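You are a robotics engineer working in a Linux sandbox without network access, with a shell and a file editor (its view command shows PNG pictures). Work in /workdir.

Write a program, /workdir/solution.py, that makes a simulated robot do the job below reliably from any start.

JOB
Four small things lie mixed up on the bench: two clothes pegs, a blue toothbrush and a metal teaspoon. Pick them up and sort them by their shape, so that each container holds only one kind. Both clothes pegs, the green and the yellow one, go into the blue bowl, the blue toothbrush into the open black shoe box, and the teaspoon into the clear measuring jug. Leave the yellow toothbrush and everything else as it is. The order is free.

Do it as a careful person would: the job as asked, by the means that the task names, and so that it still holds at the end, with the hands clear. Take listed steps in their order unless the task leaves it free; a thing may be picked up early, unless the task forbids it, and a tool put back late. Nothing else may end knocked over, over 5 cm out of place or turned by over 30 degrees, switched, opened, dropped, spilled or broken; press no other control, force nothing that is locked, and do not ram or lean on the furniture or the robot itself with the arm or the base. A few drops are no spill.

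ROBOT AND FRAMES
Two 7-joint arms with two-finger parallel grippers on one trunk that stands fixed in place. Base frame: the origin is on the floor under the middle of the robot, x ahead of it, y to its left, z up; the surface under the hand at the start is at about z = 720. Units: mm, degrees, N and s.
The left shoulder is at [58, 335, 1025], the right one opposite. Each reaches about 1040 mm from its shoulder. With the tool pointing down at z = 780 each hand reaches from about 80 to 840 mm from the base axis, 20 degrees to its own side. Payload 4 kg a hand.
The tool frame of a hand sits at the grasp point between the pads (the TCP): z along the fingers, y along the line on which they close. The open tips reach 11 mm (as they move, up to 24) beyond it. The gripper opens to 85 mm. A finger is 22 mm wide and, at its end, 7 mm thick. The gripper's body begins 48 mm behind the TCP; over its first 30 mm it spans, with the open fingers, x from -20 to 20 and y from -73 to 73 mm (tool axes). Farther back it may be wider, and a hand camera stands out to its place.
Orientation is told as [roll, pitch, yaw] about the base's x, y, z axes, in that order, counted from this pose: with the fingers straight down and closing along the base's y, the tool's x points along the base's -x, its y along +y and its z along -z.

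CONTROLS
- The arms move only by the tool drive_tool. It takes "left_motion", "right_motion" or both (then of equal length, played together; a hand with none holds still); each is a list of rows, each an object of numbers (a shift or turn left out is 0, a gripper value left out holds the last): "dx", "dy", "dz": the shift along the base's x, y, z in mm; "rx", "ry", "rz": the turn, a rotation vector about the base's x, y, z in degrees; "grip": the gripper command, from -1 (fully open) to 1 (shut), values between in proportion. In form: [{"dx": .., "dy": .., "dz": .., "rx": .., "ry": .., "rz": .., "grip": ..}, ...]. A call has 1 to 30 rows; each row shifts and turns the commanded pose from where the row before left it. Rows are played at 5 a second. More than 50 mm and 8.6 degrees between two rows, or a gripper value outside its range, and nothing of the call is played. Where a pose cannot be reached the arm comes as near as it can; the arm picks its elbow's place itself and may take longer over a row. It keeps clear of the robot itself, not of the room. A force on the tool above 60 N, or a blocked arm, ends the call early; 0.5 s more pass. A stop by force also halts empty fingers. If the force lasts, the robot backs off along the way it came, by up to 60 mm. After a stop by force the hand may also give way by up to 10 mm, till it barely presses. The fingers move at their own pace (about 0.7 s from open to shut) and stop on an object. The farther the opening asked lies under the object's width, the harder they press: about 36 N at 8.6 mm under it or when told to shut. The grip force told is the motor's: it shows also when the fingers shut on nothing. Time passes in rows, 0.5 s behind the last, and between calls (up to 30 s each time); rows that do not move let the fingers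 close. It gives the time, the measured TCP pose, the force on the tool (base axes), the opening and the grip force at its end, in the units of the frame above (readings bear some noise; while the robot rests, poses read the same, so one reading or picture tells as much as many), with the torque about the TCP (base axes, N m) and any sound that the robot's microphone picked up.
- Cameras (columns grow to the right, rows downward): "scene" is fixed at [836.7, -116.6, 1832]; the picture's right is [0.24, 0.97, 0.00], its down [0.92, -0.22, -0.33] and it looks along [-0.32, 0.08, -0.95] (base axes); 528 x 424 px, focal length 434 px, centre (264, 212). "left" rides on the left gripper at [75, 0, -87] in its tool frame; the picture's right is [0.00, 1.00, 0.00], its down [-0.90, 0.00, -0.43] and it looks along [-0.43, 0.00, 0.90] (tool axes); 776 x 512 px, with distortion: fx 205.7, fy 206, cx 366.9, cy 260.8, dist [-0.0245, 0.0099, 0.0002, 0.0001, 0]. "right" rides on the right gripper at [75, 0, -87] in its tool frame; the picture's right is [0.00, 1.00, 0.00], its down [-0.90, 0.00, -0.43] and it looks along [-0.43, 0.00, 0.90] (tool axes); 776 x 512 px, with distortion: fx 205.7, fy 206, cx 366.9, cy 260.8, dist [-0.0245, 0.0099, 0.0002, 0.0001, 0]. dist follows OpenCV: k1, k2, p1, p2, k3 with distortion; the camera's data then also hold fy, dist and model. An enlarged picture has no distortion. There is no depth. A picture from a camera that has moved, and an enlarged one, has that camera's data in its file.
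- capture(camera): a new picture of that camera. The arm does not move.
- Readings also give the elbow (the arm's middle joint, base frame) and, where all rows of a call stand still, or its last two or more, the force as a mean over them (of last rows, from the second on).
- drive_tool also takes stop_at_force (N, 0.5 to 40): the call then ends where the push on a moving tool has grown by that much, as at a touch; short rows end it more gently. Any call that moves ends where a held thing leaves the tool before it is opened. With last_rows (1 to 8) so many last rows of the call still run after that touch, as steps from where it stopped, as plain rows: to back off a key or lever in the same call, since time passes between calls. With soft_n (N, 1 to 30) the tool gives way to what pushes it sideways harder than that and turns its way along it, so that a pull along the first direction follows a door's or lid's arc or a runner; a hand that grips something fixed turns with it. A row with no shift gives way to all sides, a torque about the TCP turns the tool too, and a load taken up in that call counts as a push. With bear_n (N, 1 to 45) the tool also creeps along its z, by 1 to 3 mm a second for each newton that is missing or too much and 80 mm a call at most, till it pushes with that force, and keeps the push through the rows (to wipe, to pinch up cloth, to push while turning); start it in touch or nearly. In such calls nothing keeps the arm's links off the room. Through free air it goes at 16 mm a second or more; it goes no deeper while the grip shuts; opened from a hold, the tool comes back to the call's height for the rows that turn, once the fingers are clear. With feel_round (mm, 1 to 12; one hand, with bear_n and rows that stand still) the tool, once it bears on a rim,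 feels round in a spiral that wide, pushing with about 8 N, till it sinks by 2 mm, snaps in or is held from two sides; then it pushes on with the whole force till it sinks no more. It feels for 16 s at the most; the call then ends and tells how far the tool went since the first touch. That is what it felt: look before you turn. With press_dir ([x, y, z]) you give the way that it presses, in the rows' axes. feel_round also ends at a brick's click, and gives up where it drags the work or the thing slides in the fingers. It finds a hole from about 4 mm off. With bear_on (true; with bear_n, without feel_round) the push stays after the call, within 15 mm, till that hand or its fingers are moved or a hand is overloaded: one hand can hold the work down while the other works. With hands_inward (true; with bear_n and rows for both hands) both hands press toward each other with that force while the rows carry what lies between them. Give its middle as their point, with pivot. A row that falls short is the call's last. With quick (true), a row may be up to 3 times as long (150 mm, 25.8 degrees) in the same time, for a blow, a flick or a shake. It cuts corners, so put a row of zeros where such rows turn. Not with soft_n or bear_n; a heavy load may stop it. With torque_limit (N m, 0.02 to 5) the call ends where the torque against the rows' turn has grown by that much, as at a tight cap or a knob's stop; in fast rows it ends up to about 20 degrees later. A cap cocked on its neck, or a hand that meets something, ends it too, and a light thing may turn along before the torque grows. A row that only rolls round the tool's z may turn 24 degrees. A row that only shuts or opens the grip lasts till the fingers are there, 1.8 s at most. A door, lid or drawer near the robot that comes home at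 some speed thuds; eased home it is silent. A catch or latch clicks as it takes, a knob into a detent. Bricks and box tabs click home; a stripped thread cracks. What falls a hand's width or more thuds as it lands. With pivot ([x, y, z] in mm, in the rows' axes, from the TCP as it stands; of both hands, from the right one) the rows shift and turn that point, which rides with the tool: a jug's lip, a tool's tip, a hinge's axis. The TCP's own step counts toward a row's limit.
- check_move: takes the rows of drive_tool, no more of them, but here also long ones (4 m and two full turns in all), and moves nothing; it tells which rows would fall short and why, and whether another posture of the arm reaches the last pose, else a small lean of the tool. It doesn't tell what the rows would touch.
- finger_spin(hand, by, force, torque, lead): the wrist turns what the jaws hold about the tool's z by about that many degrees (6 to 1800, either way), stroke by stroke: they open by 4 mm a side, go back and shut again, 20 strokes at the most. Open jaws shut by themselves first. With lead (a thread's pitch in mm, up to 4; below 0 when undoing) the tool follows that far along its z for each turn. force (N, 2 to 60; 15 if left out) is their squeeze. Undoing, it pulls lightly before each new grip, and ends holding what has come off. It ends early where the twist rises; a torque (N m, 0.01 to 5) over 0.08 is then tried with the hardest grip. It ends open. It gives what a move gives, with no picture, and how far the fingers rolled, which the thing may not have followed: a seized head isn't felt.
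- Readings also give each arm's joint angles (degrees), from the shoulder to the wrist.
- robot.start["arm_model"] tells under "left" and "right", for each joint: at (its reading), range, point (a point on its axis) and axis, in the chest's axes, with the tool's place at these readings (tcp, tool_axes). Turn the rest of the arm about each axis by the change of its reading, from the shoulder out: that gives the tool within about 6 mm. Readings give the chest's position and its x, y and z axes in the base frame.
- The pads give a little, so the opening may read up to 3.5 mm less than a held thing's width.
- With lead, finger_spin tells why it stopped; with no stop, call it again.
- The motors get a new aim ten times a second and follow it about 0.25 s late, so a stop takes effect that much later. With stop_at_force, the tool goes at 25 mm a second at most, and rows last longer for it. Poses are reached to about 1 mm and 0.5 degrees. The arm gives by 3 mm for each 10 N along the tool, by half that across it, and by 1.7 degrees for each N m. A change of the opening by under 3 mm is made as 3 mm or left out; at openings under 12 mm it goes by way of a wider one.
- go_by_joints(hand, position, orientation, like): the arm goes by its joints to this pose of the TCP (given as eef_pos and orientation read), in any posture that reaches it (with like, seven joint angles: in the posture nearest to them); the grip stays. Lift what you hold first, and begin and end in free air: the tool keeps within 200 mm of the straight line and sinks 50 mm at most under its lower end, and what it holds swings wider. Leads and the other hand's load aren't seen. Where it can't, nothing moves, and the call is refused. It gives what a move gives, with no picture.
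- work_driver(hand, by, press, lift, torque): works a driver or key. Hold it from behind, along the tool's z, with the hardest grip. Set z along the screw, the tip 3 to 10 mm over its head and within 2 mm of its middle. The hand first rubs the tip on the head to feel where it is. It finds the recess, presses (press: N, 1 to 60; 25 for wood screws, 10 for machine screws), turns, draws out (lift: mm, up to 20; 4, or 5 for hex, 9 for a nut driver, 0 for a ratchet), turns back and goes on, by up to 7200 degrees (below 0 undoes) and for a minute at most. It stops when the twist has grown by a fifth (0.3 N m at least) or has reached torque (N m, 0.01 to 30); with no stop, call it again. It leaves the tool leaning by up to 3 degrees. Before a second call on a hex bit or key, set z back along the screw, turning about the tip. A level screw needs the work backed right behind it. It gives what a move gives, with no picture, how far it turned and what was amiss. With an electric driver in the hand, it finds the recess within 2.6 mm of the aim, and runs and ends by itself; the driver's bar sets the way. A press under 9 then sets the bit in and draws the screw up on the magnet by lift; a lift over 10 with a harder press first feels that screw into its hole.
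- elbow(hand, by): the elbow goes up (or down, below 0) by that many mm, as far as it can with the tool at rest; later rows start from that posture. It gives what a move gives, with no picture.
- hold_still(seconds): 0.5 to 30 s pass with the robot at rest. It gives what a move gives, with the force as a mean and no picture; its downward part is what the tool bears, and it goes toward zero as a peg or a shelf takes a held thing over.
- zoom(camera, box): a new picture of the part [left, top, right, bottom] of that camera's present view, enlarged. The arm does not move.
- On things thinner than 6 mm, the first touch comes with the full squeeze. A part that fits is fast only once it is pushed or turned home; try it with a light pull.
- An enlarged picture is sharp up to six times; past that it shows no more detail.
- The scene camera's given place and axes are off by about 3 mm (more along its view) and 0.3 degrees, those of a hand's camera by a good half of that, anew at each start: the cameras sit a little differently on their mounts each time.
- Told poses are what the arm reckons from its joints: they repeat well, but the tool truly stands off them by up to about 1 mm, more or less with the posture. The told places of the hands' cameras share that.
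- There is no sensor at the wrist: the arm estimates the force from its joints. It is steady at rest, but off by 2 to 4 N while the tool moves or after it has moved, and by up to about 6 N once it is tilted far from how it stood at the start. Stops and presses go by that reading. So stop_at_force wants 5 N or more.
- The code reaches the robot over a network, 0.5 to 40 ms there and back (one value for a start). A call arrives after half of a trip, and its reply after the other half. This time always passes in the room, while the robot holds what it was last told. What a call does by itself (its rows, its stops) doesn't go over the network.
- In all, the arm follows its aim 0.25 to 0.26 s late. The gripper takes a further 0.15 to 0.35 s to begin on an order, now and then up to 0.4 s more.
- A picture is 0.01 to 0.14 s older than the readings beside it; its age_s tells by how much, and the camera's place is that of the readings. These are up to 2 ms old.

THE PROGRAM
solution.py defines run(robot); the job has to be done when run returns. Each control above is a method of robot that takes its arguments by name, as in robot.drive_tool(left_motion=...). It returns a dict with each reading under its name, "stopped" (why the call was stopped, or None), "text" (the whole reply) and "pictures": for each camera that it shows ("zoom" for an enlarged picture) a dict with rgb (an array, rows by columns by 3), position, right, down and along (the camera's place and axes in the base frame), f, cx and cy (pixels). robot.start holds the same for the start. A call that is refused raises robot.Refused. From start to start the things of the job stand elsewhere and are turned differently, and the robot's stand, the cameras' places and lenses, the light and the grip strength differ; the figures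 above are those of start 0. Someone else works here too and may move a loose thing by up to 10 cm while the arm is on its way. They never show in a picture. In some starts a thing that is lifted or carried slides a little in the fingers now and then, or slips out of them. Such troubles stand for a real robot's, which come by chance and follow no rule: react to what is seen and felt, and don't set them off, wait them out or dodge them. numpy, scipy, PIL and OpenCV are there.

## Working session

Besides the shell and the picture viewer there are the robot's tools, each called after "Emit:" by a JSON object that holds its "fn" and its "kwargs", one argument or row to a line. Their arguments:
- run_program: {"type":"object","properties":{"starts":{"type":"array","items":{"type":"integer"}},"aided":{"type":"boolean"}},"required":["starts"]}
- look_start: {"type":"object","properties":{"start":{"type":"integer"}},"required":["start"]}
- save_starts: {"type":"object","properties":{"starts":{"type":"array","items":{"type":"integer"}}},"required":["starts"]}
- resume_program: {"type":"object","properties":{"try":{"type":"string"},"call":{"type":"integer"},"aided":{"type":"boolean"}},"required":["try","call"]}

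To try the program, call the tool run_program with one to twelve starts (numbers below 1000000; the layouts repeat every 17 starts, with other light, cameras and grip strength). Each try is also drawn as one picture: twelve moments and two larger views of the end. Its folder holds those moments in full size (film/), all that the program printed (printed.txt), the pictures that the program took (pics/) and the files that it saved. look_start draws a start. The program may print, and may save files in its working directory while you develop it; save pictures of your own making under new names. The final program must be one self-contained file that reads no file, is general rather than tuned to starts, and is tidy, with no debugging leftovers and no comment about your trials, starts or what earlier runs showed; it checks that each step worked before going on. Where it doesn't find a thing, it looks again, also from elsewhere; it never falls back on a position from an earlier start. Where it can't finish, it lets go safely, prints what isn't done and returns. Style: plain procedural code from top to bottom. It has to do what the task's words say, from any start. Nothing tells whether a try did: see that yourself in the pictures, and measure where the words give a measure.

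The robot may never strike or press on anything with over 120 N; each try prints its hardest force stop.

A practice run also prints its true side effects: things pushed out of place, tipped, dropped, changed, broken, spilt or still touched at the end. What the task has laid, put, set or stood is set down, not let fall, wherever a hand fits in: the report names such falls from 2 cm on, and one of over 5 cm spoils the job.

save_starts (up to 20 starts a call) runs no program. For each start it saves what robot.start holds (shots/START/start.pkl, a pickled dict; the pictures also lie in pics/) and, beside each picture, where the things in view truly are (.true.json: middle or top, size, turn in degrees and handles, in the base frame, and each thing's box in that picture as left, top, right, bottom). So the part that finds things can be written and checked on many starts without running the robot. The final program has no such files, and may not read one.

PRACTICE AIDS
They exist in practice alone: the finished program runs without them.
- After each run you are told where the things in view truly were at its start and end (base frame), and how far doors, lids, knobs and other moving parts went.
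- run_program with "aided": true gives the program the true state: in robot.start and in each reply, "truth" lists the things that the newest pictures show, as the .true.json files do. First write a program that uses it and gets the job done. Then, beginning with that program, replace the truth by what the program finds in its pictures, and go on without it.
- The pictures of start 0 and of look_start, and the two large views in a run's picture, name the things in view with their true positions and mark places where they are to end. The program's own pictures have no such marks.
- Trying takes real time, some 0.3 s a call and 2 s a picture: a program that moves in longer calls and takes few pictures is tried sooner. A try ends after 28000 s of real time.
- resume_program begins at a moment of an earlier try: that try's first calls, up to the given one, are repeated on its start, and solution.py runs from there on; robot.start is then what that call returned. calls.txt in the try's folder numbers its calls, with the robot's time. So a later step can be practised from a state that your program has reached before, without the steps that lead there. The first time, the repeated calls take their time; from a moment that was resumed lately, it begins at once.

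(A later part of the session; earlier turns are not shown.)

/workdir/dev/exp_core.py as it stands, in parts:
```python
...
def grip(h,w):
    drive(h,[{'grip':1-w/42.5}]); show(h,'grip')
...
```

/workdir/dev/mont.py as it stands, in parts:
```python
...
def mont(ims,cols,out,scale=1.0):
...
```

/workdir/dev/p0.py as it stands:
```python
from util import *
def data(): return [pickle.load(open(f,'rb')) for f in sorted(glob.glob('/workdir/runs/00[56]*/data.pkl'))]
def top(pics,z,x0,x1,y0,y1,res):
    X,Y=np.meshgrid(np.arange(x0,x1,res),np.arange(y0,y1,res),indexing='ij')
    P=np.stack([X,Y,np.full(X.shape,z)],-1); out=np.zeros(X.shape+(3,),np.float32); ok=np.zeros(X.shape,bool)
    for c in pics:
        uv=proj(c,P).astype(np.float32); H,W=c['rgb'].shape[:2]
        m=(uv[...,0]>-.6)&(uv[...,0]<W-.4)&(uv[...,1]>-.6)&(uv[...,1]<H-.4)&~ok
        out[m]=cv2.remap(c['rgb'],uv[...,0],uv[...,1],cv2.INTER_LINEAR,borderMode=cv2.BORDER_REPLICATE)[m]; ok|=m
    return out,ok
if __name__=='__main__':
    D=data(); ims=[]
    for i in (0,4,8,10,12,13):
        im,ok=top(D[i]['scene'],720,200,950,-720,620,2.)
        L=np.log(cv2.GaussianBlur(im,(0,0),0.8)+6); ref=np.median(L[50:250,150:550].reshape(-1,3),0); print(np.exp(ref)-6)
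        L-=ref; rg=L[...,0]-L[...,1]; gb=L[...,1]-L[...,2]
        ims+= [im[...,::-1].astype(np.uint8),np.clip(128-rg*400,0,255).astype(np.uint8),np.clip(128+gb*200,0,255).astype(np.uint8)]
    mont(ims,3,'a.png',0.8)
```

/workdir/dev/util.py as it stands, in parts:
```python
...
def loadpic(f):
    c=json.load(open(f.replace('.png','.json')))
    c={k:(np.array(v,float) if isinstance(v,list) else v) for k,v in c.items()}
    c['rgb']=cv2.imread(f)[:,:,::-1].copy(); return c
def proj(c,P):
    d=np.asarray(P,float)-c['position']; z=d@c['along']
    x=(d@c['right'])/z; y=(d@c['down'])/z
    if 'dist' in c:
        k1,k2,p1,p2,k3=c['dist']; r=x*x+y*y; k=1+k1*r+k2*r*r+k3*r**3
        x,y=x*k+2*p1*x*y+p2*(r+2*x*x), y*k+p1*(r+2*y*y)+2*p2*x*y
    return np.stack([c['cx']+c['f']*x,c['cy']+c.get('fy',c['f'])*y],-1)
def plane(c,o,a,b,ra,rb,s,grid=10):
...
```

View /workdir/dev/a.png

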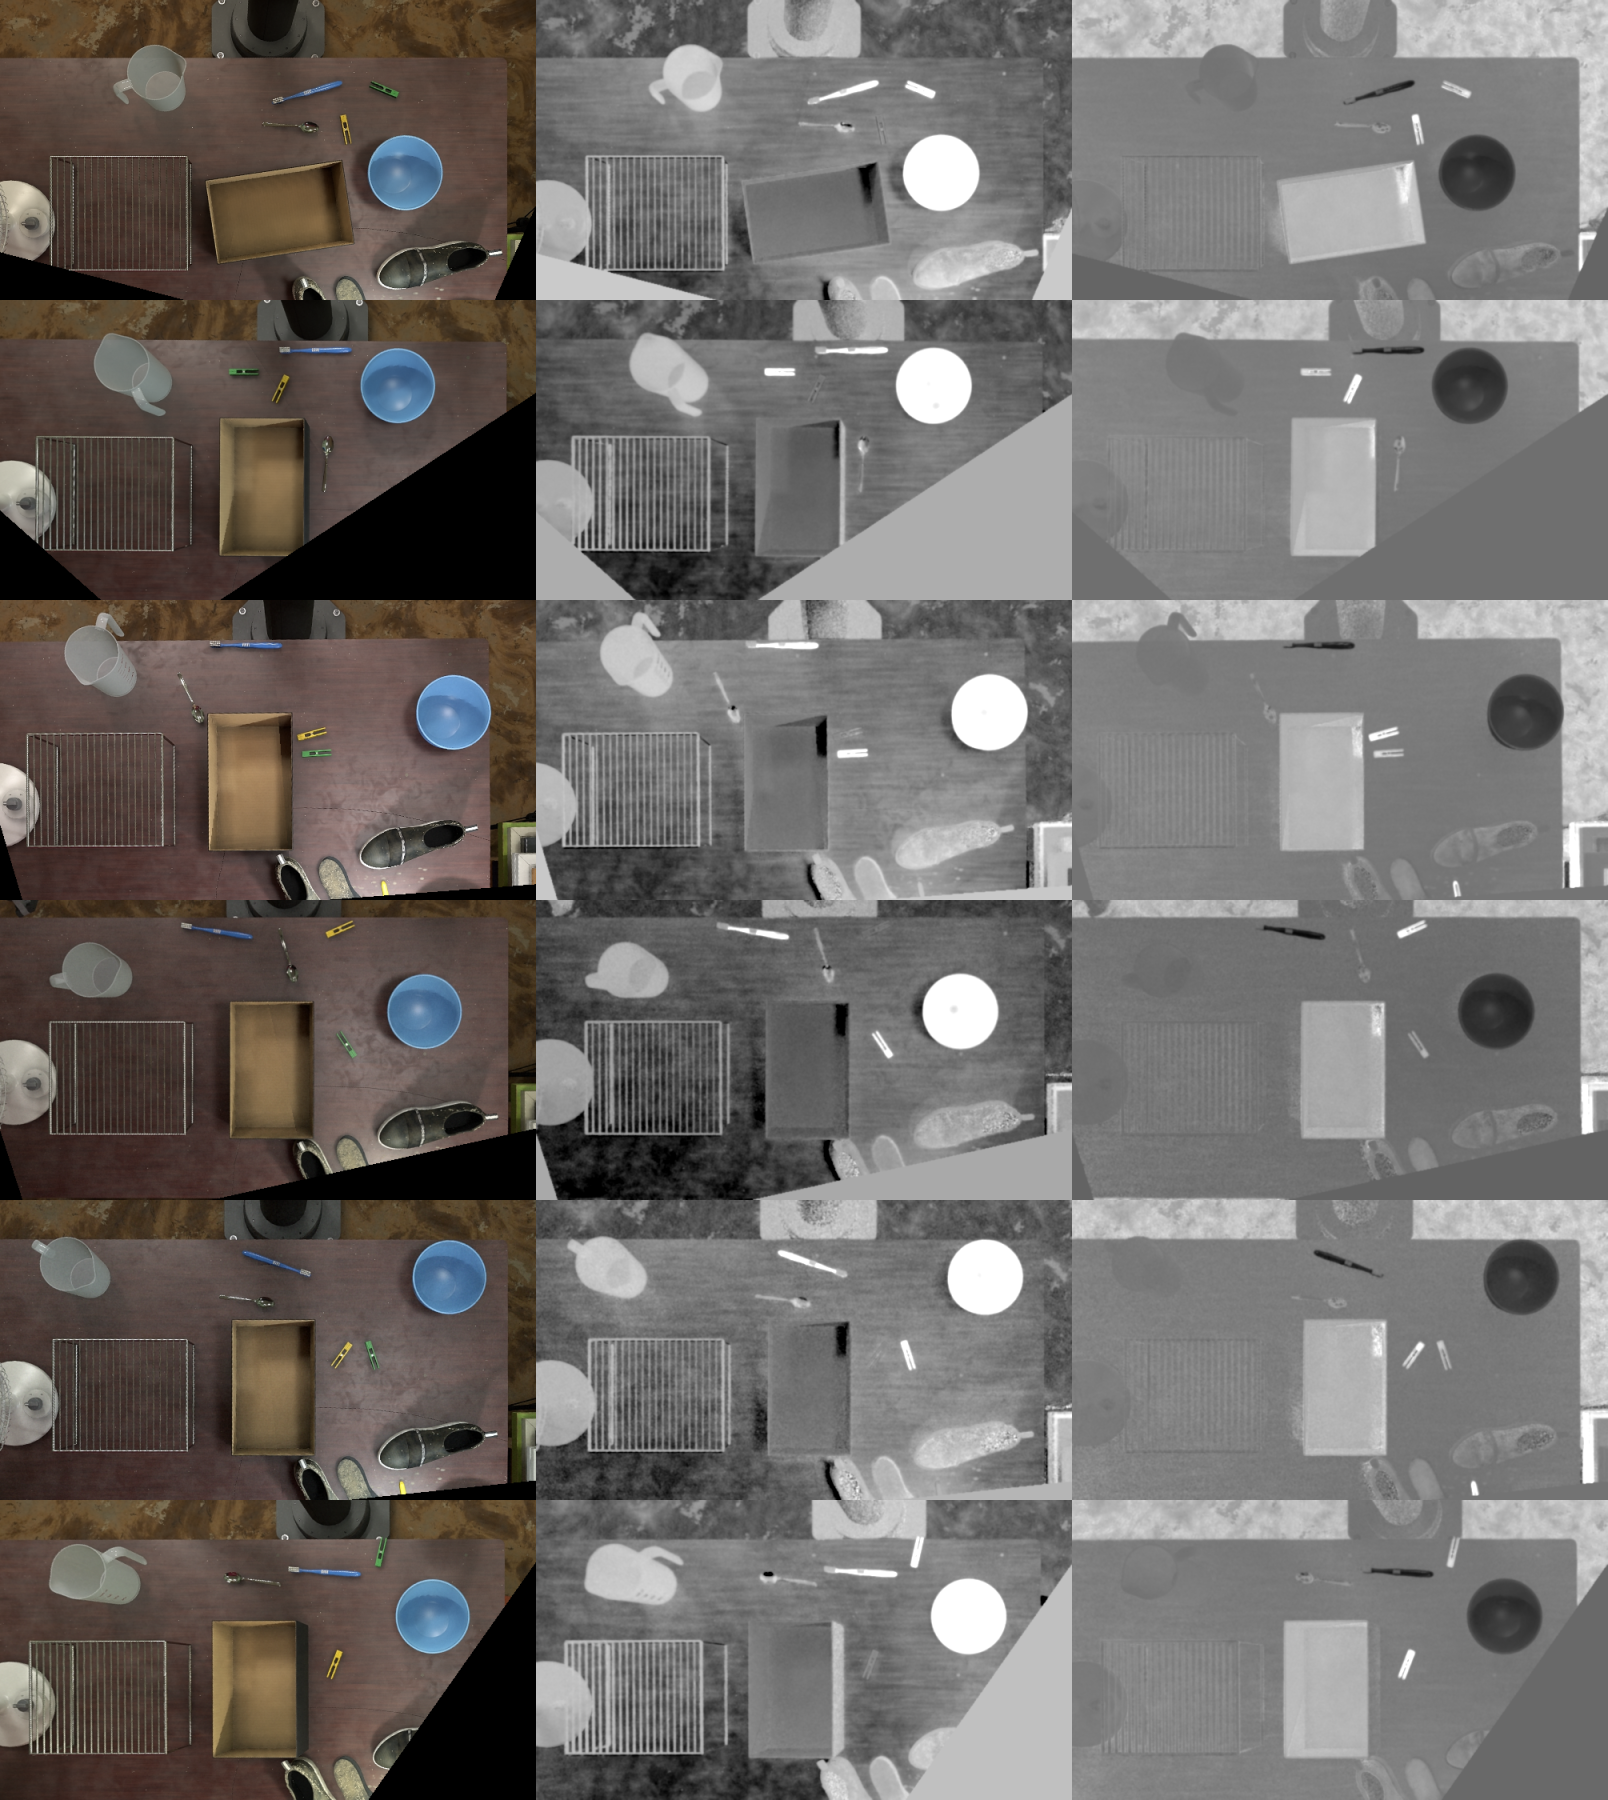

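```bash
cd /workdir/dev; cat > p1.py <<'E'
from p0 import *
D=data()
def samp(pics,P):
    out=[]
    for p in P:
        for c in pics:
            u=proj(c,p); H,W=c['rgb'].shape[:2]
            if 1<u[0]<W-2 and 1<u[1]<H-2:
                out.append(c['rgb'][int(round(u[1])),int(round(u[0]))]); break
    L=np.log(np.array(out,float)+6); return np.c_[L.mean(1),L[:,1]-L[:,0],L[:,1]-L[:,2]]
st={}
def loc(t,xs,ys,z):
    a=np.radians(t['yaw']); u=np.array([np.cos(a),np.sin(a)]); v=np.array([-u[1],u[0]])
    return [np.r_[np.array(t['centre'][:2])+x*u+y*v,z] for x in xs for y in ys]
for d in D:
    k=0
    for c in d['close']:
        t=c['want']; n=t['name']
        if n=='clothes peg':
            f=samp(c['pics'],loc(t,np.arange(-36,36,1.),np.arange(-6,14,1.),730)); f=f[f[:,2]>np.percentile(f[:,2],70)]; m=np.median(f,0)
            n='green' if m[1]>0.2 else 'yellow'
        elif n=='spare toothbrush': m=np.median(samp(c['pics'],loc(t,np.arange(-80,50,2.),[-3,0,3],730)),0)
        elif n=='teaspoon': m=np.median(samp(c['pics'],loc(t,np.arange(-80,80,4.),[-30,30],720)),0); n='bench'
        elif n=='shoe box':
            f=samp(c['pics'],loc(t,np.arange(-140,140,10.),np.arange(-80,80,10.),836)); m=np.median(f,0); st.setdefault('box98',[]).append(np.percentile(f,99,0))
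        else: m=np.median(samp(c['pics'],loc(t,np.arange(-50,20,5.),np.arange(-30,30,5.),t['foot_top_z'][1])),0)
        st.setdefault(n,[]).append(m)
for n,v in st.items():
    v=np.array(v); print(n,len(v),'light',v[:,0].min().round(2),v[:,0].max().round(2),'g-r',v[:,1].min().round(2),v[:,1].max().round(2),'g-b',v[:,2].min().round(2),v[:,2].max().round(2))
c=loadpic('../runs/003_start0/pics/039_zoom.png')
im=c['rgb'].astype(float); blue=cv2.dilate(((im[...,2]-im[...,1])>8).astype(np.uint8),np.ones((2,2)))
for h in (2,6,12,20,30,45,60,75,82):
    for r in range(90,20,-1):
        a=np.radians(np.arange(100,260,4)); u=proj(c,np.c_[644+r*np.cos(a),263+r*np.sin(a),720+h+0*a]).round().astype(int)
        if blue[u[:,1],u[:,0]].mean()>0.8: print(h,r); break
ims=[]
for i in (0,3,7,12):
    for c in D[i]['close']:
        if c['name'] in('measuring jug','shoe box','rinsing bowl'): ims.append(c['pics'][0]['rgb'][:400,100:640,::-1])
mont(ims,3,'a.png',0.8)
E
python3 p1.py
```

```text
green 17 light 4.24 4.74 g-r 0.44 0.66 g-b 0.42 0.68
yellow 17 light 4.57 5.01 g-r -0.21 -0.09 g-b 0.73 1.25
spare toothbrush 17 light 4.41 4.84 g-r 0.28 0.53 g-b -0.49 -0.29
rinsing bowl 17 light 4.56 4.94 g-r 0.3 0.45 g-b -0.34 -0.19
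bench 17 light 4.16 4.63 g-r -0.24 -0.09 g-b -0.02 0.12
box98 17 light 4.65 5.11 g-r -0.05 0.1 g-b 0.45 0.79
shoe box 17 light 4.21 4.78 g-r -0.25 -0.11 g-b 0.29 0.4
measuring jug 17 light 4.68 5.07 g-r -0.06 0.08 g-b -0.04 0.09
2 49
6 52
12 57
20 63
30 70
45 76
60 80
75 84
82 86
```

View /workdir/dev/a.png

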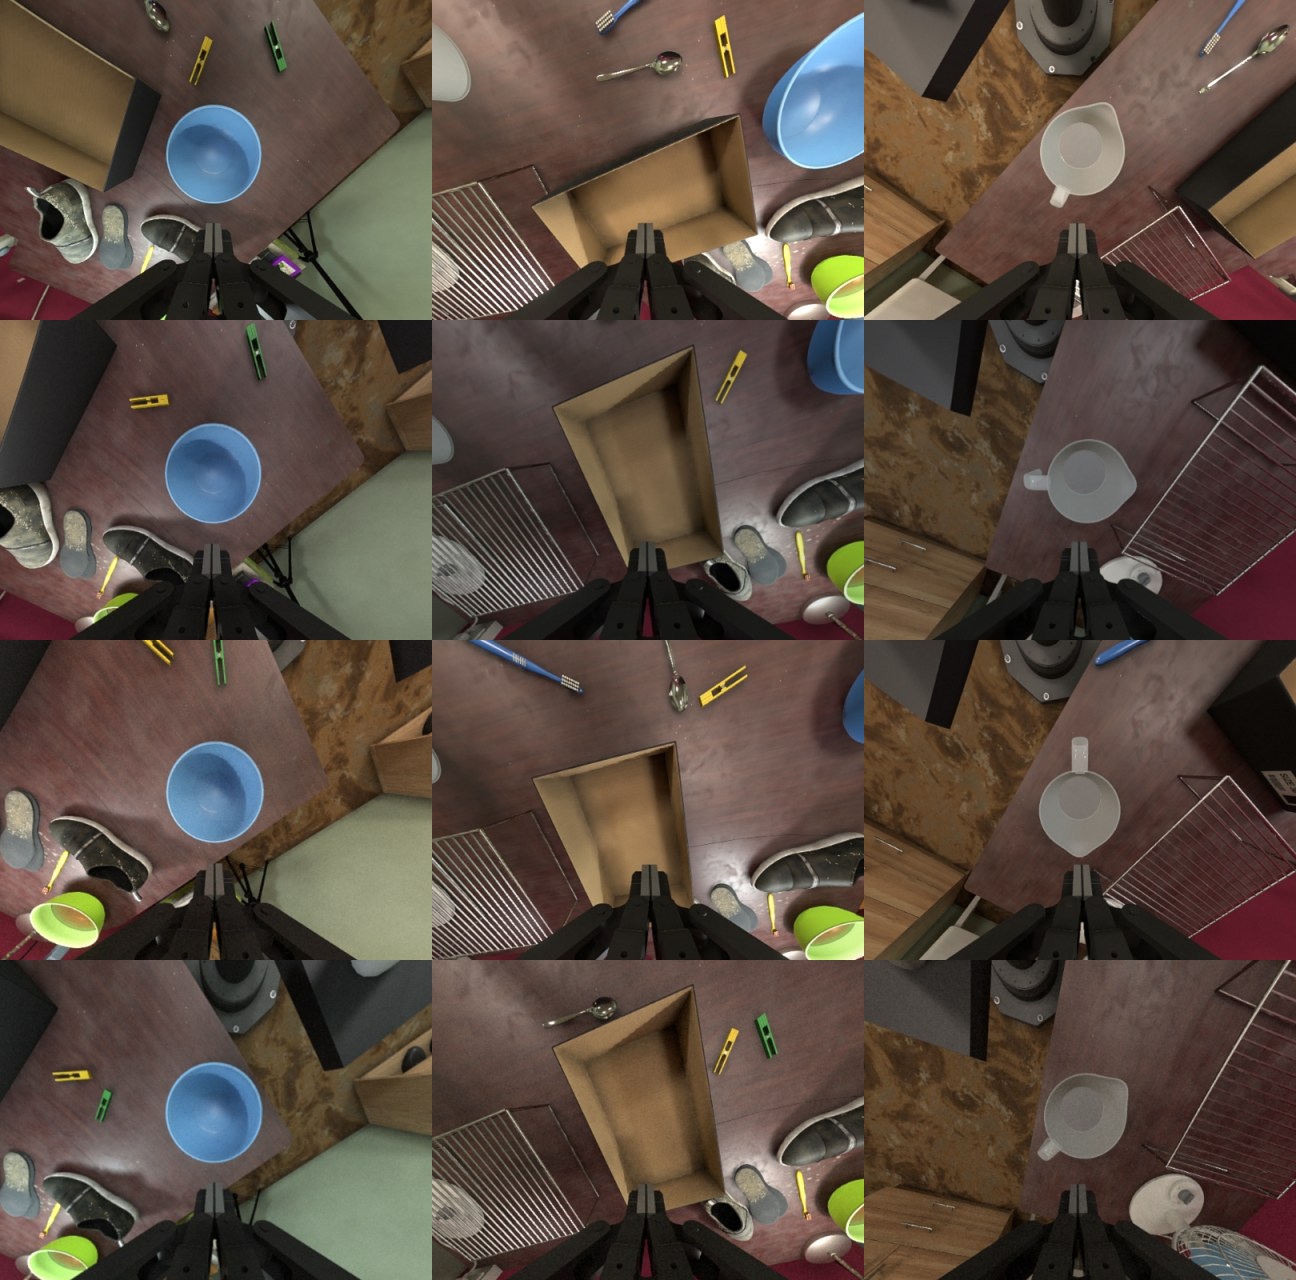

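```bash
cd /workdir/dev; cat > s1_head.py <<'E'
"""Sort two clothes pegs, a toothbrush and a teaspoon into the bowl, the shoe box and the jug.

Units are mm, degrees and N, in the base frame. A place is (x, y, heading) on the bench.
"""
import itertools

import cv2
import numpy as np
from scipy import ndimage
from scipy.spatial.transform import Rotation

BENCH = 720.0
AREA_LOW, AREA_HIGH = np.array([180.0, -720.0]), np.array([960.0, 660.0])
UP = np.array([0.0, 0.0, 1.0])
TOOL_DOWN = np.diag([-1.0, 1.0, -1.0])
SIDE = {'left': 1, 'right': -1}
SHOULDER = {'left': np.array([58.0, 335.0]), 'right': np.array([58.0, -335.0])}
LENS = np.array([75.0, 0.0, -87.0])

GOAL = {'green peg': 'bowl', 'yellow peg': 'bowl', 'toothbrush': 'box', 'teaspoon': 'jug'}
LENGTH = {'green peg': 72.0, 'yellow peg': 72.0, 'toothbrush': 179.0, 'teaspoon': 140.0}
WIDTH = {'green peg': 17.0, 'yellow peg': 17.0, 'toothbrush': 14.0, 'teaspoon': 9.0}

RIM = {'bowl': 84.0, 'box': 116.0, 'jug': 145.0}
BOX_HALF = np.array([155.5, 95.5])
# Outer radius of the round containers at some heights over the bench.
PROFILE = {'bowl': np.array([[4, 47], [12, 55], [20, 61], [30, 67], [45, 74], [60, 78], [84, 83.5]]),
           'jug': np.array([[4, 50], [145, 60.0]])}
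WALL = 3.5


def heading(degrees):
    return np.stack([np.cos(np.radians(degrees)), np.sin(np.radians(degrees))], -1)


def bearing(vector):
    return np.degrees(np.arctan2(vector[1], vector[0]))


def spread(places, points):
    """Bench coordinates of a thing's own points (along, across), for one place or many."""
    places = np.asarray(places, float)[..., None, :]
    along = heading(places[..., 2])
    return places[..., :2] + points[:, :1] * along + points[:, 1:2] * along[..., ::-1] * [-1, 1]


def lattice(*axes):
    return np.stack(np.meshgrid(*axes, indexing='ij'), -1).astype(float)


def disc(radius):
    size = 2 * int(round(radius)) + 1
    return cv2.getStructuringElement(cv2.MORPH_ELLIPSE, (size, size))


E
cat > s2_see.py <<'E'
# ---------------------------------------------------------------- seeing

def project(picture, points):
    offset = points - picture['position']
    depth = np.maximum(offset @ picture['along'], 1e-3)
    x, y = offset @ picture['right'] / depth, offset @ picture['down'] / depth
    if 'dist' in picture:
        k1, k2, p1, p2, k3 = picture['dist']
        r = x * x + y * y
        k = 1 + r * (k1 + r * (k2 + r * k3))
        x, y = x * k + 2 * p1 * x * y + p2 * (r + 2 * x * x), y * k + p1 * (r + 2 * y * y) + 2 * p2 * x * y
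    return np.stack([picture['cx'] + picture['f'] * x, picture['cy'] + picture.get('fy', picture['f']) * y], -1)


def behind_fingers(rays, opening):
    """Which rays of a hand camera (tool axes) end on its own gripper."""
    depth = np.maximum(rays[..., 2], 1e-3)
    ahead, aside = -rays[..., 0] / depth, abs(rays[..., 1]) / depth
    fingers = (ahead > 0.52) & (aside < (opening / 2 + 17) / 95 + np.maximum(0, ahead - 0.65))
    gap = aside < (opening / 2 - 3) / 115
    return (fingers & ~gap) | (ahead > 1.0)


def top_view(pictures, low, high, step, tone=0.0, grip=None):
    """Lay one camera's pictures onto the bench's plane.

    The layers are log brightness and the log ratios of green to red and to blue, each less the
    bench's own tone. grip is the tool's axes and opening, for a hand's camera.
    """
    cells = lattice(np.arange(low[0], high[0], step), np.arange(low[1], high[1], step), [BENCH])[:, :, 0]
    rgb, seen = np.full(cells.shape, 80, np.float32), np.zeros(cells.shape[:2], bool)
    for picture in pictures:
        pixels = np.clip(project(picture, cells), -9, 9999).astype(np.float32)
        inside = ((pixels > -0.6) & (pixels < np.array(picture['rgb'].shape[1::-1]) - 0.4)).all(-1) & ~seen
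        smooth = cv2.GaussianBlur(picture['rgb'].astype(np.float32), (0, 0), 0.6)
        rgb[inside] = cv2.remap(smooth, pixels, None, cv2.INTER_LINEAR, borderMode=cv2.BORDER_REPLICATE)[inside]
        seen |= inside
    eye = pictures[0]['position']
    if grip is not None:
        seen &= ~behind_fingers((cells - eye) @ grip[0], grip[1])
    red, green, blue = np.moveaxis(np.log(rgb + 6), -1, 0)
    layers = np.stack([(red + green + blue) / 3, green - red, green - blue], -1) - np.float32(tone)
    layers[~seen] = 0
    return {'eye': eye, 'low': np.asarray(low, float), 'step': step, 'seen': seen, 'cells': cells[..., :2],
            'layers': layers, 'light': layers[..., 0], 'green': layers[..., 1], 'yellow': layers[..., 2]}


def bench_tone(picture, grip):
    """The bench's colour as this camera shows it: the commonest one in front of the robot."""
    view = top_view([picture], (330, -450), (620, 450), 4.0, grip=grip)
    colours = view['layers'][view['seen']]
    tone = np.median(colours, 0)
    for _ in range(3):
        apart = np.linalg.norm((colours - tone) * [0.2, 1, 1], axis=1)
        tone = np.median(colours[apart <= np.percentile(apart, 60)], 0)
    return tone


def to_bench(view, xy, height):
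    """Where a point at this height over the bench appears in the view."""
    eye = view['eye']
    return eye[:2] + (xy - eye[:2]) * (eye[2] - BENCH) / (eye[2] - BENCH - height)


def from_bench(view, xy, height):
    eye = view['eye']
    return eye[:2] + (xy - eye[:2]) * (eye[2] - BENCH - height) / (eye[2] - BENCH)


def blurred(view, layer, sigma):
    """A smoothed layer, NaN where the view shows nothing."""
    weight = cv2.GaussianBlur(view['seen'].astype(np.float32), (0, 0), sigma / view['step'])
    total = cv2.GaussianBlur((layer * view['seen']).astype(np.float32), (0, 0), sigma / view['step'])
    return np.where(view['seen'], total / np.maximum(weight, 1e-3), np.nan)


def sample(view, layer, xy):
    index = np.moveaxis((xy - view['low']) / view['step'], -1, 0)
    return ndimage.map_coordinates(layer, index, order=1, cval=np.nan)


def mean_seen(values, least):
    """Mean of the values that were seen; it shrinks where under that share of them were."""
    return np.nansum(values, -1) / np.maximum(np.isfinite(values).sum(-1), least * values.shape[-1])


def climb(score, place, steps):
    """Improve a place by trying its neighbours, at each (mm, degrees) step in turn."""
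    for shift, turn in steps:
        near = np.arange(-2, 3)
        trials = place + lattice(near * shift, near * shift, near * turn if turn else [0]).reshape(-1, 3)
        place = trials[np.argmax(score(trials))]
    return place


def paint(view, name):
    """Mask of the colour that this thing has."""
    light, green, yellow = view['light'], view['green'], view['yellow']
    if name == 'green peg':
        return (green > 0.36) & (yellow > 0.14) & (yellow < green + 0.25)
    if name == 'yellow peg':
        return (yellow > 0.52) & (light > -0.1) & (green > -0.2) & (green < 0.3)
    return (green > 0.26) & (yellow < -0.13)


def coloured(view):
    return paint(view, 'green peg') | paint(view, 'yellow peg') | paint(view, 'toothbrush')


def outline(view, name, places):
    """Points and outward normals of a container's outline in the view; of the box, its rim."""
    if name == 'box':
        shares = np.linspace(-0.92, 0.92, 14)
        normals = np.repeat([[1.0, 0], [-1, 0], [0, 1], [0, -1]], len(shares), 0)
        rim = (normals + np.tile(shares, 4)[:, None] * abs(normals[:, ::-1])) * (BOX_HALF - 1.5)
        return to_bench(view, spread(places, rim), RIM[name]), spread(places * [0, 0, 1], normals)
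    normals = heading(np.arange(0, 360, 7.5))
    rings = np.stack([to_bench(view, places[..., None, :2] + radius * normals, height)
                      for height, radius in PROFILE[name][[0, len(PROFILE[name]) // 2, -1]]])
    outermost = np.argmax((rings * normals).sum(-1), 0)
    return np.take_along_axis(rings, outermost[None, ..., None], 0)[0], normals


def silhouette(view, name, place, margin):
    """Mask of what a container covers in the view."""
    points = outline(view, name, place)[0]
    if name == 'box':
        corners = spread(place, lattice([-1, 1], [-1, 1]).reshape(-1, 2) * BOX_HALF)
        points = np.r_[corners, to_bench(view, corners, RIM[name])]
    mask = np.zeros(view['seen'].shape, np.uint8)
    pixels = ((points - view['low']) / view['step'])[:, ::-1].round().astype(np.int32)
    cv2.fillConvexPoly(mask, cv2.convexHull(pixels), 1)
    return cv2.dilate(mask, disc(margin / view['step'])) > 0


def find_container(view, name, near=None, reach=np.inf):
    """The place at which a container's outline fits its colour's edge best, or None."""
    if name == 'box':
        layer = np.clip(view['yellow'], 0, 0.3) / 0.3
    elif name == 'bowl':
        layer = np.clip(view['green'] - view['yellow'], 0.1, 0.7) / 0.6
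    else:
        layer = np.where(coloured(view), 0, np.clip(view['green'], -0.1, 0.25)) / 0.15

    def scorer(gap):
        smooth = blurred(view, layer, gap * 0.6)

        def score(places):
            points, normals = outline(view, name, places)
            drop = sample(view, smooth, points - gap * normals) - sample(view, smooth, points + gap * normals)
            return mean_seen(np.tanh(2 * drop), 0.55)
        return score

    spots = lattice(np.arange(AREA_LOW[0], AREA_HIGH[0], 12), np.arange(AREA_LOW[1], AREA_HIGH[1], 12)).reshape(-1, 2)
    if near is not None:
        spots = near[:2] + lattice(np.arange(-20, 21), np.arange(-20, 21)).reshape(-1, 2) * 12
        spots = spots[np.linalg.norm(spots - near[:2], axis=1) <= reach]
    spots = spots[~(sample(view, blurred(view, layer, 15), to_bench(view, spots, RIM[name])) < 0.4)]
    if not len(spots):
        return None
    turn = 1.0 if name == 'box' else 0.0
    angles = np.arange(0, 180, 9) if name == 'box' else [0]
    coarse, fine = scorer(14), scorer(4)
    starts = np.concatenate([np.c_[spots, np.full(len(spots), angle)] for angle in angles])
    scores = np.concatenate([coarse(part) for part in np.array_split(starts, len(angles))])
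    fits = []
    while len(fits) < 5 and len(starts):
        start = starts[np.argmax(scores)]
        place = climb(coarse, start, [(4, 2.5 * turn)])
        fits.append(climb(fine, place, [(3, 1.2 * turn), (1.2, 0.5 * turn), (0.5, 0.2 * turn)]))
        others = np.linalg.norm(starts[:, :2] - start[:2], axis=1) > 30
        starts, scores = starts[others], scores[others]
    scores = fine(np.array(fits))
    NOTE[name] = np.sort(scores)[::-1].round(2), np.array(fits)[np.argsort(-scores)]
    return fits[np.argmax(scores)] if scores.max() > 0.45 else None


def find_painted(view, name, allowed):
    """A peg or the toothbrush: the best long patch of its colour. The toothbrush heads for its bristles."""
    step = view['step']
    raw = (paint(view, name) & allowed).astype(np.uint8)
    labels, count = ndimage.label(cv2.morphologyEx(raw, cv2.MORPH_CLOSE, disc(6 / step)))
    best = None
    for label in 1 + np.flatnonzero(np.bincount(labels.ravel(), minlength=count + 1)[1:] * step ** 2 > 150):
        patch = labels == label
        if name == 'yellow peg' and np.percentile(view['yellow'][patch], 70) < 0.62:
            continue
        points = from_bench(view, view['cells'][patch], 6)
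        middle = points.mean(0)
        axes = np.linalg.svd(points - middle, full_matrices=False)[2]
        own = (points - middle) @ axes.T
        (first, near), (last, far) = np.percentile(own, [0.2, 99.8], axis=0)
        share = (last - first + step) / LENGTH[name]
        if not 0.35 < share < 1.25 or not 4 < far - near < 36:
            continue
        if -first > last:
            axes, first, last = -axes, -last, -first
        along = first + LENGTH[name] / 2 if name == 'toothbrush' and share > 0.75 else (first + last) / 2
        found = {'place': np.r_[middle + along * axes[0], bearing(axes[0])], 'whole': share > 0.78,
                 'fit': min(share, 1 / share)}
        if best is None or found['fit'] > best['fit']:
            best = found
    return best


def find_spoon(view, allowed):
    """The teaspoon, heading for its scoop: a spoon's shape that differs from its surroundings."""
    step = view['step']
    shrink = max(1, int(round(4 / step)))
    small = np.clip(view['layers'][::shrink, ::shrink] * [60, 200, 200] + 128, 0, 255).astype(np.uint8)
    ground = cv2.medianBlur(np.ascontiguousarray(small), 2 * int(34 / (shrink * step)) + 1).astype(np.float32)
    ground = (cv2.resize(ground, view['seen'].shape[::-1]) - 128) / [60, 200, 200]
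    apart = cv2.GaussianBlur(view['layers'], (0, 0), 0.8 / step) - ground
    odd = np.tanh((np.linalg.norm(apart / [0.6, 0.13, 0.2], axis=-1)) ** 2)
    odd[cv2.dilate(coloured(view).astype(np.uint8), disc(4 / step)) > 0] = 0
    odd = blurred(view, odd * allowed, 1.5)

    stem = np.c_[np.linspace(-66, 18, 15), np.zeros(15)]
    flank = np.c_[np.zeros(15), np.linspace(8.5, 6.5, 15)]
    around = heading(np.linspace(-140, 140, 18))
    scoop = [47, 0] + np.r_[around * [19, 11], around[::2] * [10, 6]]
    beyond = np.r_[[47, 0] + around * [28, 19], [[-75, 0], [-78, 0], [-81, 0]]]

    def score(places):
        def value(points, height):
            return sample(view, odd, to_bench(view, spread(places, points), height))
        rise = np.interp(stem[:, :1], [-70, 18], [1, 13])
        sides = np.fmax(value(stem + flank, rise), value(stem - flank, rise))
        handle = np.maximum(mean_seen(value(stem, rise) - sides, 0.7), 0)
        bowl = np.maximum(mean_seen(value(scoop, 10), 0.7) - mean_seen(value(beyond, 10), 0.5), 0)
        return np.sqrt(handle * bowl)

    blobs = np.nan_to_num(blurred(view, np.nan_to_num(odd), 8) - blurred(view, np.nan_to_num(odd), 24))
    peaks = (blobs == ndimage.maximum_filter(blobs, int(14 / step))) & (blobs > 0.08)
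    spots = from_bench(view, view['cells'][peaks][np.argsort(-blobs[peaks])[:80]], 10)
    if not len(spots):
        return None
    angles = np.arange(0, 360, 3.0)
    starts = np.array([np.c_[spot - 47 * heading(angles), angles] for spot in spots])
    scores = score(starts)
    starts = starts[np.arange(len(spots)), scores.argmax(1)][np.argsort(-scores.max(1))[:8]]
    fits = np.array([climb(score, start, [(2.5, 2), (1.5, 1), (0.6, 0.5)]) for start in starts])
    scores = score(fits)
    NOTE['teaspoon'] = np.sort(scores)[::-1].round(2), fits[np.argsort(-scores)]
    if scores.max() < 0.3:
        return None
    return {'place': fits[np.argmax(scores)], 'whole': scores.max() > 0.42, 'fit': scores.max()}


def find_thing(view, name, containers, within=True):
    """Look for a small thing in the view, where that mask allows and no container has its colour."""
    allowed = view['seen'] & within
    alike = {'toothbrush': 'bowl', 'teaspoon': 'jug'}.get(name)
    if alike in containers:
        allowed = allowed & ~silhouette(view, alike, containers[alike], 3)
    return find_spoon(view, allowed) if name == 'teaspoon' else find_painted(view, name, allowed)


E
cat > ev1.py <<'E'
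import sys,time
NOTE={}
exec(open('s1_head.py').read()); exec(open('s2_see.py').read())
from p0 import data,loadpic,mont,glob
D=data(); dirs=sorted(glob.glob('/workdir/runs/00[56]*/'))
TN={'bowl':'rinsing bowl','box':'shoe box','jug':'measuring jug','teaspoon':'teaspoon','toothbrush':'spare toothbrush'}
def tplace(T,n):
    if 'peg' in n:
        t=[t for t in T if t['name']=='clothes peg'][0 if n=='green peg' else 1]; p=np.r_[t['centre'][:2],t['yaw']]
        return np.r_[spread(p,np.array([[0,-4.]]))[0],p[2]]
    t=[t for t in T if t['name']==TN[n]][0]; p=np.r_[t['centre'][:2],t['yaw']]
    if n=='jug': p[:2]-=14.5*heading(p[2])
    return p
def err(p,q,mod=180):
    if p is None: return 'NONE'
    d=p[:2]-q[:2]; u=heading(q[2]); return '%4.1f %4.1f %4.1f'%(d@u,d[1]*u[0]-d[0]*u[1],(p[2]-q[2]+mod/2)%mod-mod/2 if mod else 0)
def sec(n):
    s,f=NOTE[n]; o=[a for a,b in zip(s,f) if np.linalg.norm(b[:2]-f[0][:2])>30]; return '[%.2f %.2f]'%(s[0],o[0] if o else 0)
def tones(dr):
    return {c:bench_tone(loadpic(dr+'pics/000_%s.png'%c),None if c=='scene' else (TOOL_DOWN,85)) for c in ('scene','left','right')}
if __name__=='__main__':
  for i,(d,dr) in enumerate(zip(D,dirs)):
    tone=tones(dr); T=d['truth']; t0=time.time()
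    if sys.argv[1]=='scene':
        v=top_view(d['scene'],AREA_LOW,AREA_HIGH,1.5,tone['scene']); C={}; s=''
        for n in RIM:
            C[n]=find_container(v,n); s+=f"{n} {err(C[n],tplace(T,n),180 if n=='box' else 0)} {sec(n)} | "
        for n in GOAL:
            f=find_thing(v,n,C); s+=f"{n[:5]} {err(f and f['place'],tplace(T,n),180 if 'peg' in n else 360)} {f['fit'] if f else 0:.2f} | "
        print(i,s,sec('teaspoon'),'%.1fs'%(time.time()-t0))
    else:
        s=''; names=iter(['green peg','yellow peg','toothbrush','bowl','teaspoon','box','jug']); C={n:tplace(T,n) for n in RIM}
        for c in d['close']:
            n=next(names); q=tplace(T,n); g=(c['pose'][1],0)
            if n in RIM:
                v=top_view(c['pics'][-1:],q[:2]-380,q[:2]+380,2.,tone[c['hand']],g)
                p=find_container(v,n,q+[20,-30,0],150); s+=f"{n} {err(p,q,180 if n=='box' else 0)} {sec(n)} | "
            else:
                v=top_view(c['pics'][:1],q[:2]-170,q[:2]+170,0.8,tone[c['hand']],g)
                f=find_thing(v,n,C); s+=f"{n[:5]} {err(f and f['place'],q,180 if 'peg' in n else 360)} {f['fit'] if f else 0:.2f} | "
        print(i,s,sec('teaspoon'),'%.1fs'%(time.time()-t0))
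E
python3 ev1.py scene; python3 ev1.py hand
```

```text
0 bowl -4.3 -1.8  0.0 [0.71 0.00] | box -3.5  5.2  0.3 [0.77 0.59] | jug  1.7 -7.3  0.0 [0.85 0.54] | green -3.1  7.0  0.8 0.97 | yello  8.5  3.0 -1.1 0.97 | tooth  1.3 -6.0  0.4 0.85 | teasp -3.7  4.6  0.0 0.67 |  [0.67 0.51] 4.2s
1 bowl  3.9 -9.3  0.0 [0.85 0.00] | box  2.5 -6.8 -0.2 [0.82 0.62] | jug -4.9 -3.5  0.0 [0.83 0.47] | green -6.7 -3.1  0.3 0.97 | yello -116.1 -471.2  7.9 0.88 | tooth -5.7 -4.4 -1.2 0.95 | teasp  5.7 -4.8  0.5 0.70 |  [0.70 0.49] 3.9s
2 bowl  3.0 -5.3  0.0 [0.82 0.00] | box  3.3 -1.5  0.0 [0.86 0.68] | jug -4.0 -1.2  0.0 [0.88 0.59] | green -3.8  2.6 -0.0 0.99 | yello -1.1  6.6 -1.1 1.00 | tooth -2.2  3.7  0.2 0.85 | teasp -0.2  3.5 -0.5 0.74 |  [0.74 0.42] 3.5s
3 bowl  6.4 -1.4  0.0 [0.82 0.00] | box  0.5 -4.5  0.0 [0.86 0.62] | jug -2.6  1.1  0.0 [0.86 0.48] | green  4.2  6.1 -0.2 0.98 | yello -1.2  4.2 -1.4 0.98 | tooth  6.6 -1.2  0.1 0.82 | teasp -2.1 -3.8 -0.5 0.70 |  [0.70 0.54] 4.2s
4 bowl -1.0 -3.1  0.0 [0.81 0.00] | box  0.7 -4.0 -0.5 [0.86 0.62] | jug -2.6  0.0  0.0 [0.84 0.56] | green  1.6  2.3 -0.4 0.98 | yello  0.5  3.6  0.0 0.99 | tooth  1.0  2.2  0.2 0.94 | teasp -2.2  1.6  0.5 0.67 |  [0.67 0.43] 4.6s
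5 bowl  0.0  3.7  0.0 [0.84 0.00] | box  0.2 -4.2  0.0 [0.84 0.65] | jug -1.3 -1.2  0.0 [0.89 0.52] | green  3.0 -0.6 -0.2 0.98 | yello  4.4  4.1 -1.7 0.99 | tooth  3.6  0.2  0.1 0.85 | teasp  0.7 -2.2 -0.5 0.75 |  [0.75 0.56] 4.0s
6 bowl  2.8 -0.7  0.0 [0.79 0.00] | box -3.3  0.2  0.0 [0.87 0.59] | jug -5.4  1.9  0.0 [0.68 0.48] | green -2.3  4.0  0.5 0.98 | yello 200.9 254.4 30.7 0.83 | tooth  2.0  3.0 -0.6 0.90 | teasp -1.6 -2.8  0.5 0.71 |  [0.71 0.46] 4.0s
7 bowl -3.3 -3.7  0.0 [0.75 0.00] | box -5.8 -4.0  0.0 [0.85 0.54] | jug -0.5  7.0  0.0 [0.86 0.52] | green  4.6 -3.1 -0.5 0.97 | yello  0.5 -4.7 -1.1 0.99 | tooth -5.8  3.7 -0.1 0.84 | teasp -6.9 -1.1 -0.5 0.80 |  [0.80 0.59] 4.4s
8 bowl  4.7  3.4  0.0 [0.75 0.00] | box -1.3  2.7  0.3 [0.87 0.58] | jug -0.7 -4.3  0.0 [0.89 0.61] | green -4.1  0.0  0.2 0.99 | yello -3.0  1.0 -0.3 0.99 | tooth -2.1 -0.2  1.0 0.90 | teasp  1.2  2.7  0.5 0.72 |  [0.72 0.48] 3.8s
9 bowl  3.2  1.2  0.0 [0.76 0.00] | box -2.2 -1.2  0.0 [0.81 0.60] | jug  0.5 -1.1  0.0 [0.77 0.62] | green -1.5  2.4  1.0 0.99 | yello  1.1 -0.8 -0.5 0.99 | tooth  0.5 -1.0  0.7 0.84 | teasp  0.9 -0.5  0.5 0.68 |  [0.68 0.53] 3.5s
10 bowl  1.7  6.1  0.0 [0.73 0.00] | box -6.2 -2.7  0.0 [0.88 0.55] | jug -0.2 -6.3  0.0 [0.89 0.53] | green -3.7  5.4 -0.2 0.99 | yello -1.4 -4.7 -0.0 1.00 | tooth  2.2 -6.2 -0.1 0.86 | teasp -7.5  1.2  0.0 0.77 |  [0.77 0.41] 4.0s
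11 bowl  3.7 -1.9  0.0 [0.83 0.00] | box -3.5  2.8 -0.2 [0.88 0.60] | jug -6.5 -3.2  0.0 [0.75 0.45] | green -5.4  6.4 -0.1 0.97 | yello  8.5 -3.7 -1.3 0.99 | tooth -1.7 -5.8  0.9 0.89 | teasp -5.7  2.9  0.0 0.77 |  [0.77 0.50] 4.3s
12 bowl -1.2 -1.7  0.0 [0.78 0.00] | box -2.7  0.7 -0.2 [0.85 0.66] | jug -2.3 -2.9  0.0 [0.91 0.51] | green  3.1 -0.8 -0.5 1.00 | yello 14.2  1.6  2.1 0.71 | tooth  2.1  2.5 -0.1 0.85 | teasp  2.0  3.6 -0.5 0.73 |  [0.73 0.39] 3.7s
13 bowl  4.2  4.3  0.0 [0.83 0.00] | box -2.5 -6.2  0.0 [0.87 0.65] | jug -6.0  3.0  0.0 [0.86 0.62] | green -2.3 -4.5  0.1 0.95 | yello  1.7  7.7  0.1 0.99 | tooth  6.1 -1.6  0.6 0.86 | teasp  6.3 -2.3  1.0 0.69 |  [0.69 0.49] 4.0s
14 bowl -7.8 -4.6  0.0 [0.75 0.00] | box -5.8 -4.8  0.5 [0.87 0.56] | jug -3.2  7.4  0.0 [0.79 0.52] | green  7.4 -7.7  1.2 0.97 | yello  0.5 -8.0 -0.3 0.97 | tooth  4.2 -9.0  1.2 0.85 | teasp -5.2  6.9  0.5 0.64 |  [0.64 0.49] 3.7s
15 bowl  2.5 -0.6  0.0 [0.73 0.00] | box  2.5 -3.3  0.0 [0.81 0.55] | jug  2.2  6.0  0.0 [0.91 0.55] | green -1.0  1.8  0.7 0.99 | yello  2.5  2.7 -0.6 0.99 | tooth -2.0 -2.4  0.1 0.86 | teasp  2.1 -2.8  0.0 0.77 |  [0.77 0.45] 3.6s
16 bowl -4.4  0.8  0.0 [0.85 0.00] | box  0.8  4.0  0.0 [0.87 0.66] | jug  1.2  7.7  0.0 [0.89 0.49] | green -0.5 -2.2  0.0 0.98 | yello  4.3 -1.9  1.1 1.00 | tooth -4.4  3.7  0.4 0.86 | teasp  5.5  1.0  0.5 0.83 |  [0.83 0.47] 4.4s
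0 green  0.7 -0.4  0.5 0.99 | yello -2.1  3.1  0.2 1.00 | tooth  2.4  1.7 -0.1 0.88 | bowl  1.6 -1.0  0.0 [0.71 0.00] | teasp -1.8  2.6  0.0 0.69 | box -1.6  3.0  0.5 [0.77 0.61] | jug -2.6 -1.9  0.0 [0.84 0.27] |  [0.69 0.37] 1.7s
1 green  1.0  0.4 -0.3 0.98 | yello -0.5  1.4 -0.1 0.99 | tooth  0.5 -1.6 -0.4 0.99 | bowl  1.2  0.8  0.0 [0.75 0.00] | teasp -2.1 -0.2  0.5 0.80 | box -1.7 -1.5 -0.3 [0.78 0.54] | jug  0.3 -0.1  0.0 [0.83 0.21] |  [0.80 0.36] 1.4s
2 green  2.0  1.4  0.4 0.98 | yello  0.7 -0.0 -0.2 0.99 | tooth -0.1 -1.8  0.1 0.99 | bowl -1.7  1.0  0.0 [0.77 0.00] | teasp  1.6  2.9  0.0 0.78 | box  4.0 -2.7 -0.3 [0.81 0.56] | jug -1.3  0.7  0.0 [0.86 0.00] |  [0.78 0.53] 1.5s
3 green  0.4  3.4 -0.8 0.98 | yello -0.7  2.0 -0.4 0.99 | tooth  2.0 -0.1 -0.1 0.89 | bowl  2.0  0.8  0.0 [0.67 0.00] | teasp -1.2  1.9 -0.5 0.77 | box -1.2 -0.8 -0.3 [0.86 0.63] | jug -0.9 -1.2  0.0 [0.84 0.22] |  [0.77 0.51] 1.5s
4 green  2.8  1.7  0.7 0.97 | yello -0.9  3.9  0.1 0.98 | tooth  2.4  0.4  0.1 1.00 | bowl -3.0 -1.8  0.0 [0.57 0.00] | teasp -0.5  2.1  0.5 0.79 | box  1.7 -2.0 -0.3 [0.80 0.54] | jug -2.2 -1.2  0.0 [0.83 0.14] |  [0.79 0.33] 1.5s
5 green -0.0  4.0  0.4 0.99 | yello -1.3  1.5  0.0 1.00 | tooth -0.8  0.8  0.1 0.86 | bowl  0.4 -1.0  0.0 [0.83 0.00] | teasp -0.9 -3.3 -1.0 0.84 | box  1.2 -5.3 -0.3 [0.79 0.48] | jug -1.5 -2.1  0.0 [0.81 0.15] |  [0.84 0.41] 1.5s
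6 green  0.7  2.6  0.4 0.97 | yello  0.3  1.9 -0.2 0.97 | tooth -0.6 -0.5  0.2 0.88 | bowl  0.0 -0.2  0.0 [0.65 0.00] | teasp -0.0  0.1  0.5 0.73 | box  0.0 -1.5  0.2 [0.87 0.56] | jug -1.2  0.2  0.0 [0.79 0.17] |  [0.73 0.50] 1.5s
7 green  2.6  0.8 -0.1 0.97 | yello  1.3 -1.0  0.5 0.98 | tooth -2.0  2.4  0.5 1.00 | bowl -0.5 -3.5  0.0 [0.50 0.00] | teasp  0.7  3.9  0.0 0.79 | box  1.2  1.3 -0.5 [0.81 0.46] | jug -0.4 -3.8  0.0 [0.84 0.22] |  [0.79 0.51] 1.5s
8 green  2.9  0.2  0.4 0.97 | yello  3.2 -0.7  0.4 0.99 | tooth  2.0 -2.7  0.3 0.86 | bowl -3.1  1.1  0.0 [0.67 0.00] | teasp  2.3 -1.7 -0.5 0.77 | box  2.8 -0.7 -0.5 [0.82 0.54] | jug -3.0 -1.6  0.0 [0.83 0.20] |  [0.77 0.33] 1.4s
9 green  1.2  1.1  0.2 0.97 | yello  0.8  3.0  0.6 1.00 | tooth  1.2  0.1 -0.0 0.86 | bowl -1.0  0.5  0.0 [0.55 0.00] | teasp -1.3  1.1  1.0 0.76 | box  1.2 -2.0 -0.5 [0.84 0.48] | jug -2.0 -0.1  0.0 [0.87 0.19] |  [0.76 0.52] 1.3s
10 green -0.4  2.3 -0.4 0.97 | yello  0.8  0.9 -0.1 0.98 | tooth -2.1  0.0 -0.4 1.00 | bowl  0.3  0.4  0.0 [0.62 0.00] | teasp -0.2 -1.7  0.5 0.80 | box  0.7 -3.8 -0.2 [0.87 0.62] | jug  0.6 -1.7  0.0 [0.82 0.19] |  [0.80 0.48] 1.5s
11 green -0.8  1.8  0.8 0.97 | yello  0.7  2.1  0.2 0.99 | tooth  0.5 -1.2  0.2 0.99 | bowl  1.6  0.8  0.0 [0.75 0.00] | teasp -0.3  0.8  0.0 0.85 | box  0.0 -0.7 -0.3 [0.85 0.61] | jug -2.2  0.8  0.0 [0.81 0.21] |  [0.85 0.42] 1.5s
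12 green  1.5  1.5 -0.2 0.97 | yello  1.6  2.5  0.4 0.98 | tooth  0.1  1.4  0.2 1.00 | bowl  1.1 -1.9  0.0 [0.53 0.00] | teasp -2.3 -5.4  0.0 0.74 | box  6.3 -2.7 -0.1 [0.82 0.61] | jug -0.1  3.9  0.0 [0.85 0.30] |  [0.74 0.39] 1.4s
13 green -2.3  1.1  0.2 0.98 | yello  1.7  2.8 -0.2 0.98 | tooth  0.6 -2.0  0.0 0.99 | bowl  2.5  0.9  0.0 [0.75 0.00] | teasp  0.8  0.7  1.0 0.75 | box  0.5 -3.2 -0.5 [0.86 0.63] | jug -0.2  1.0  0.0 [0.83 0.18] |  [0.75 0.51] 1.6s
14 green  2.3  0.3  0.6 0.98 | yello -1.1 -0.8  0.4 0.99 | tooth -0.6 -2.2  0.6 0.87 | bowl -2.7 -1.4  0.0 [0.73 0.00] | teasp  1.4 -2.8  0.5 0.68 | box  4.5 -0.3 -0.3 [0.79 0.53] | jug -2.4 -1.3  0.0 [0.84 0.23] |  [0.68 0.50] 1.6s
15 green  0.4  1.4 -0.1 0.98 | yello  0.7  1.9 -0.3 1.00 | tooth  0.5 -0.1 -0.0 0.86 | bowl  0.5  0.1  0.0 [0.76 0.00] | teasp -1.3 -0.8  0.0 0.83 | box  0.0 -2.0 -0.2 [0.80 0.55] | jug -2.2  0.3  0.0 [0.84 0.29] |  [0.83 0.48] 1.6s
16 green -1.2  3.5 -0.0 0.97 | yello -1.3  2.7  0.6 0.97 | tooth  0.5  0.1 -0.2 0.87 | bowl  2.6  0.9  0.0 [0.60 0.10] | teasp -2.8 -0.0  0.0 0.78 | box -0.7 -4.7 -0.5 [0.83 0.58] | jug -1.7 -2.4  0.0 [0.81 0.31] |  [0.78 0.55] 1.5s
```

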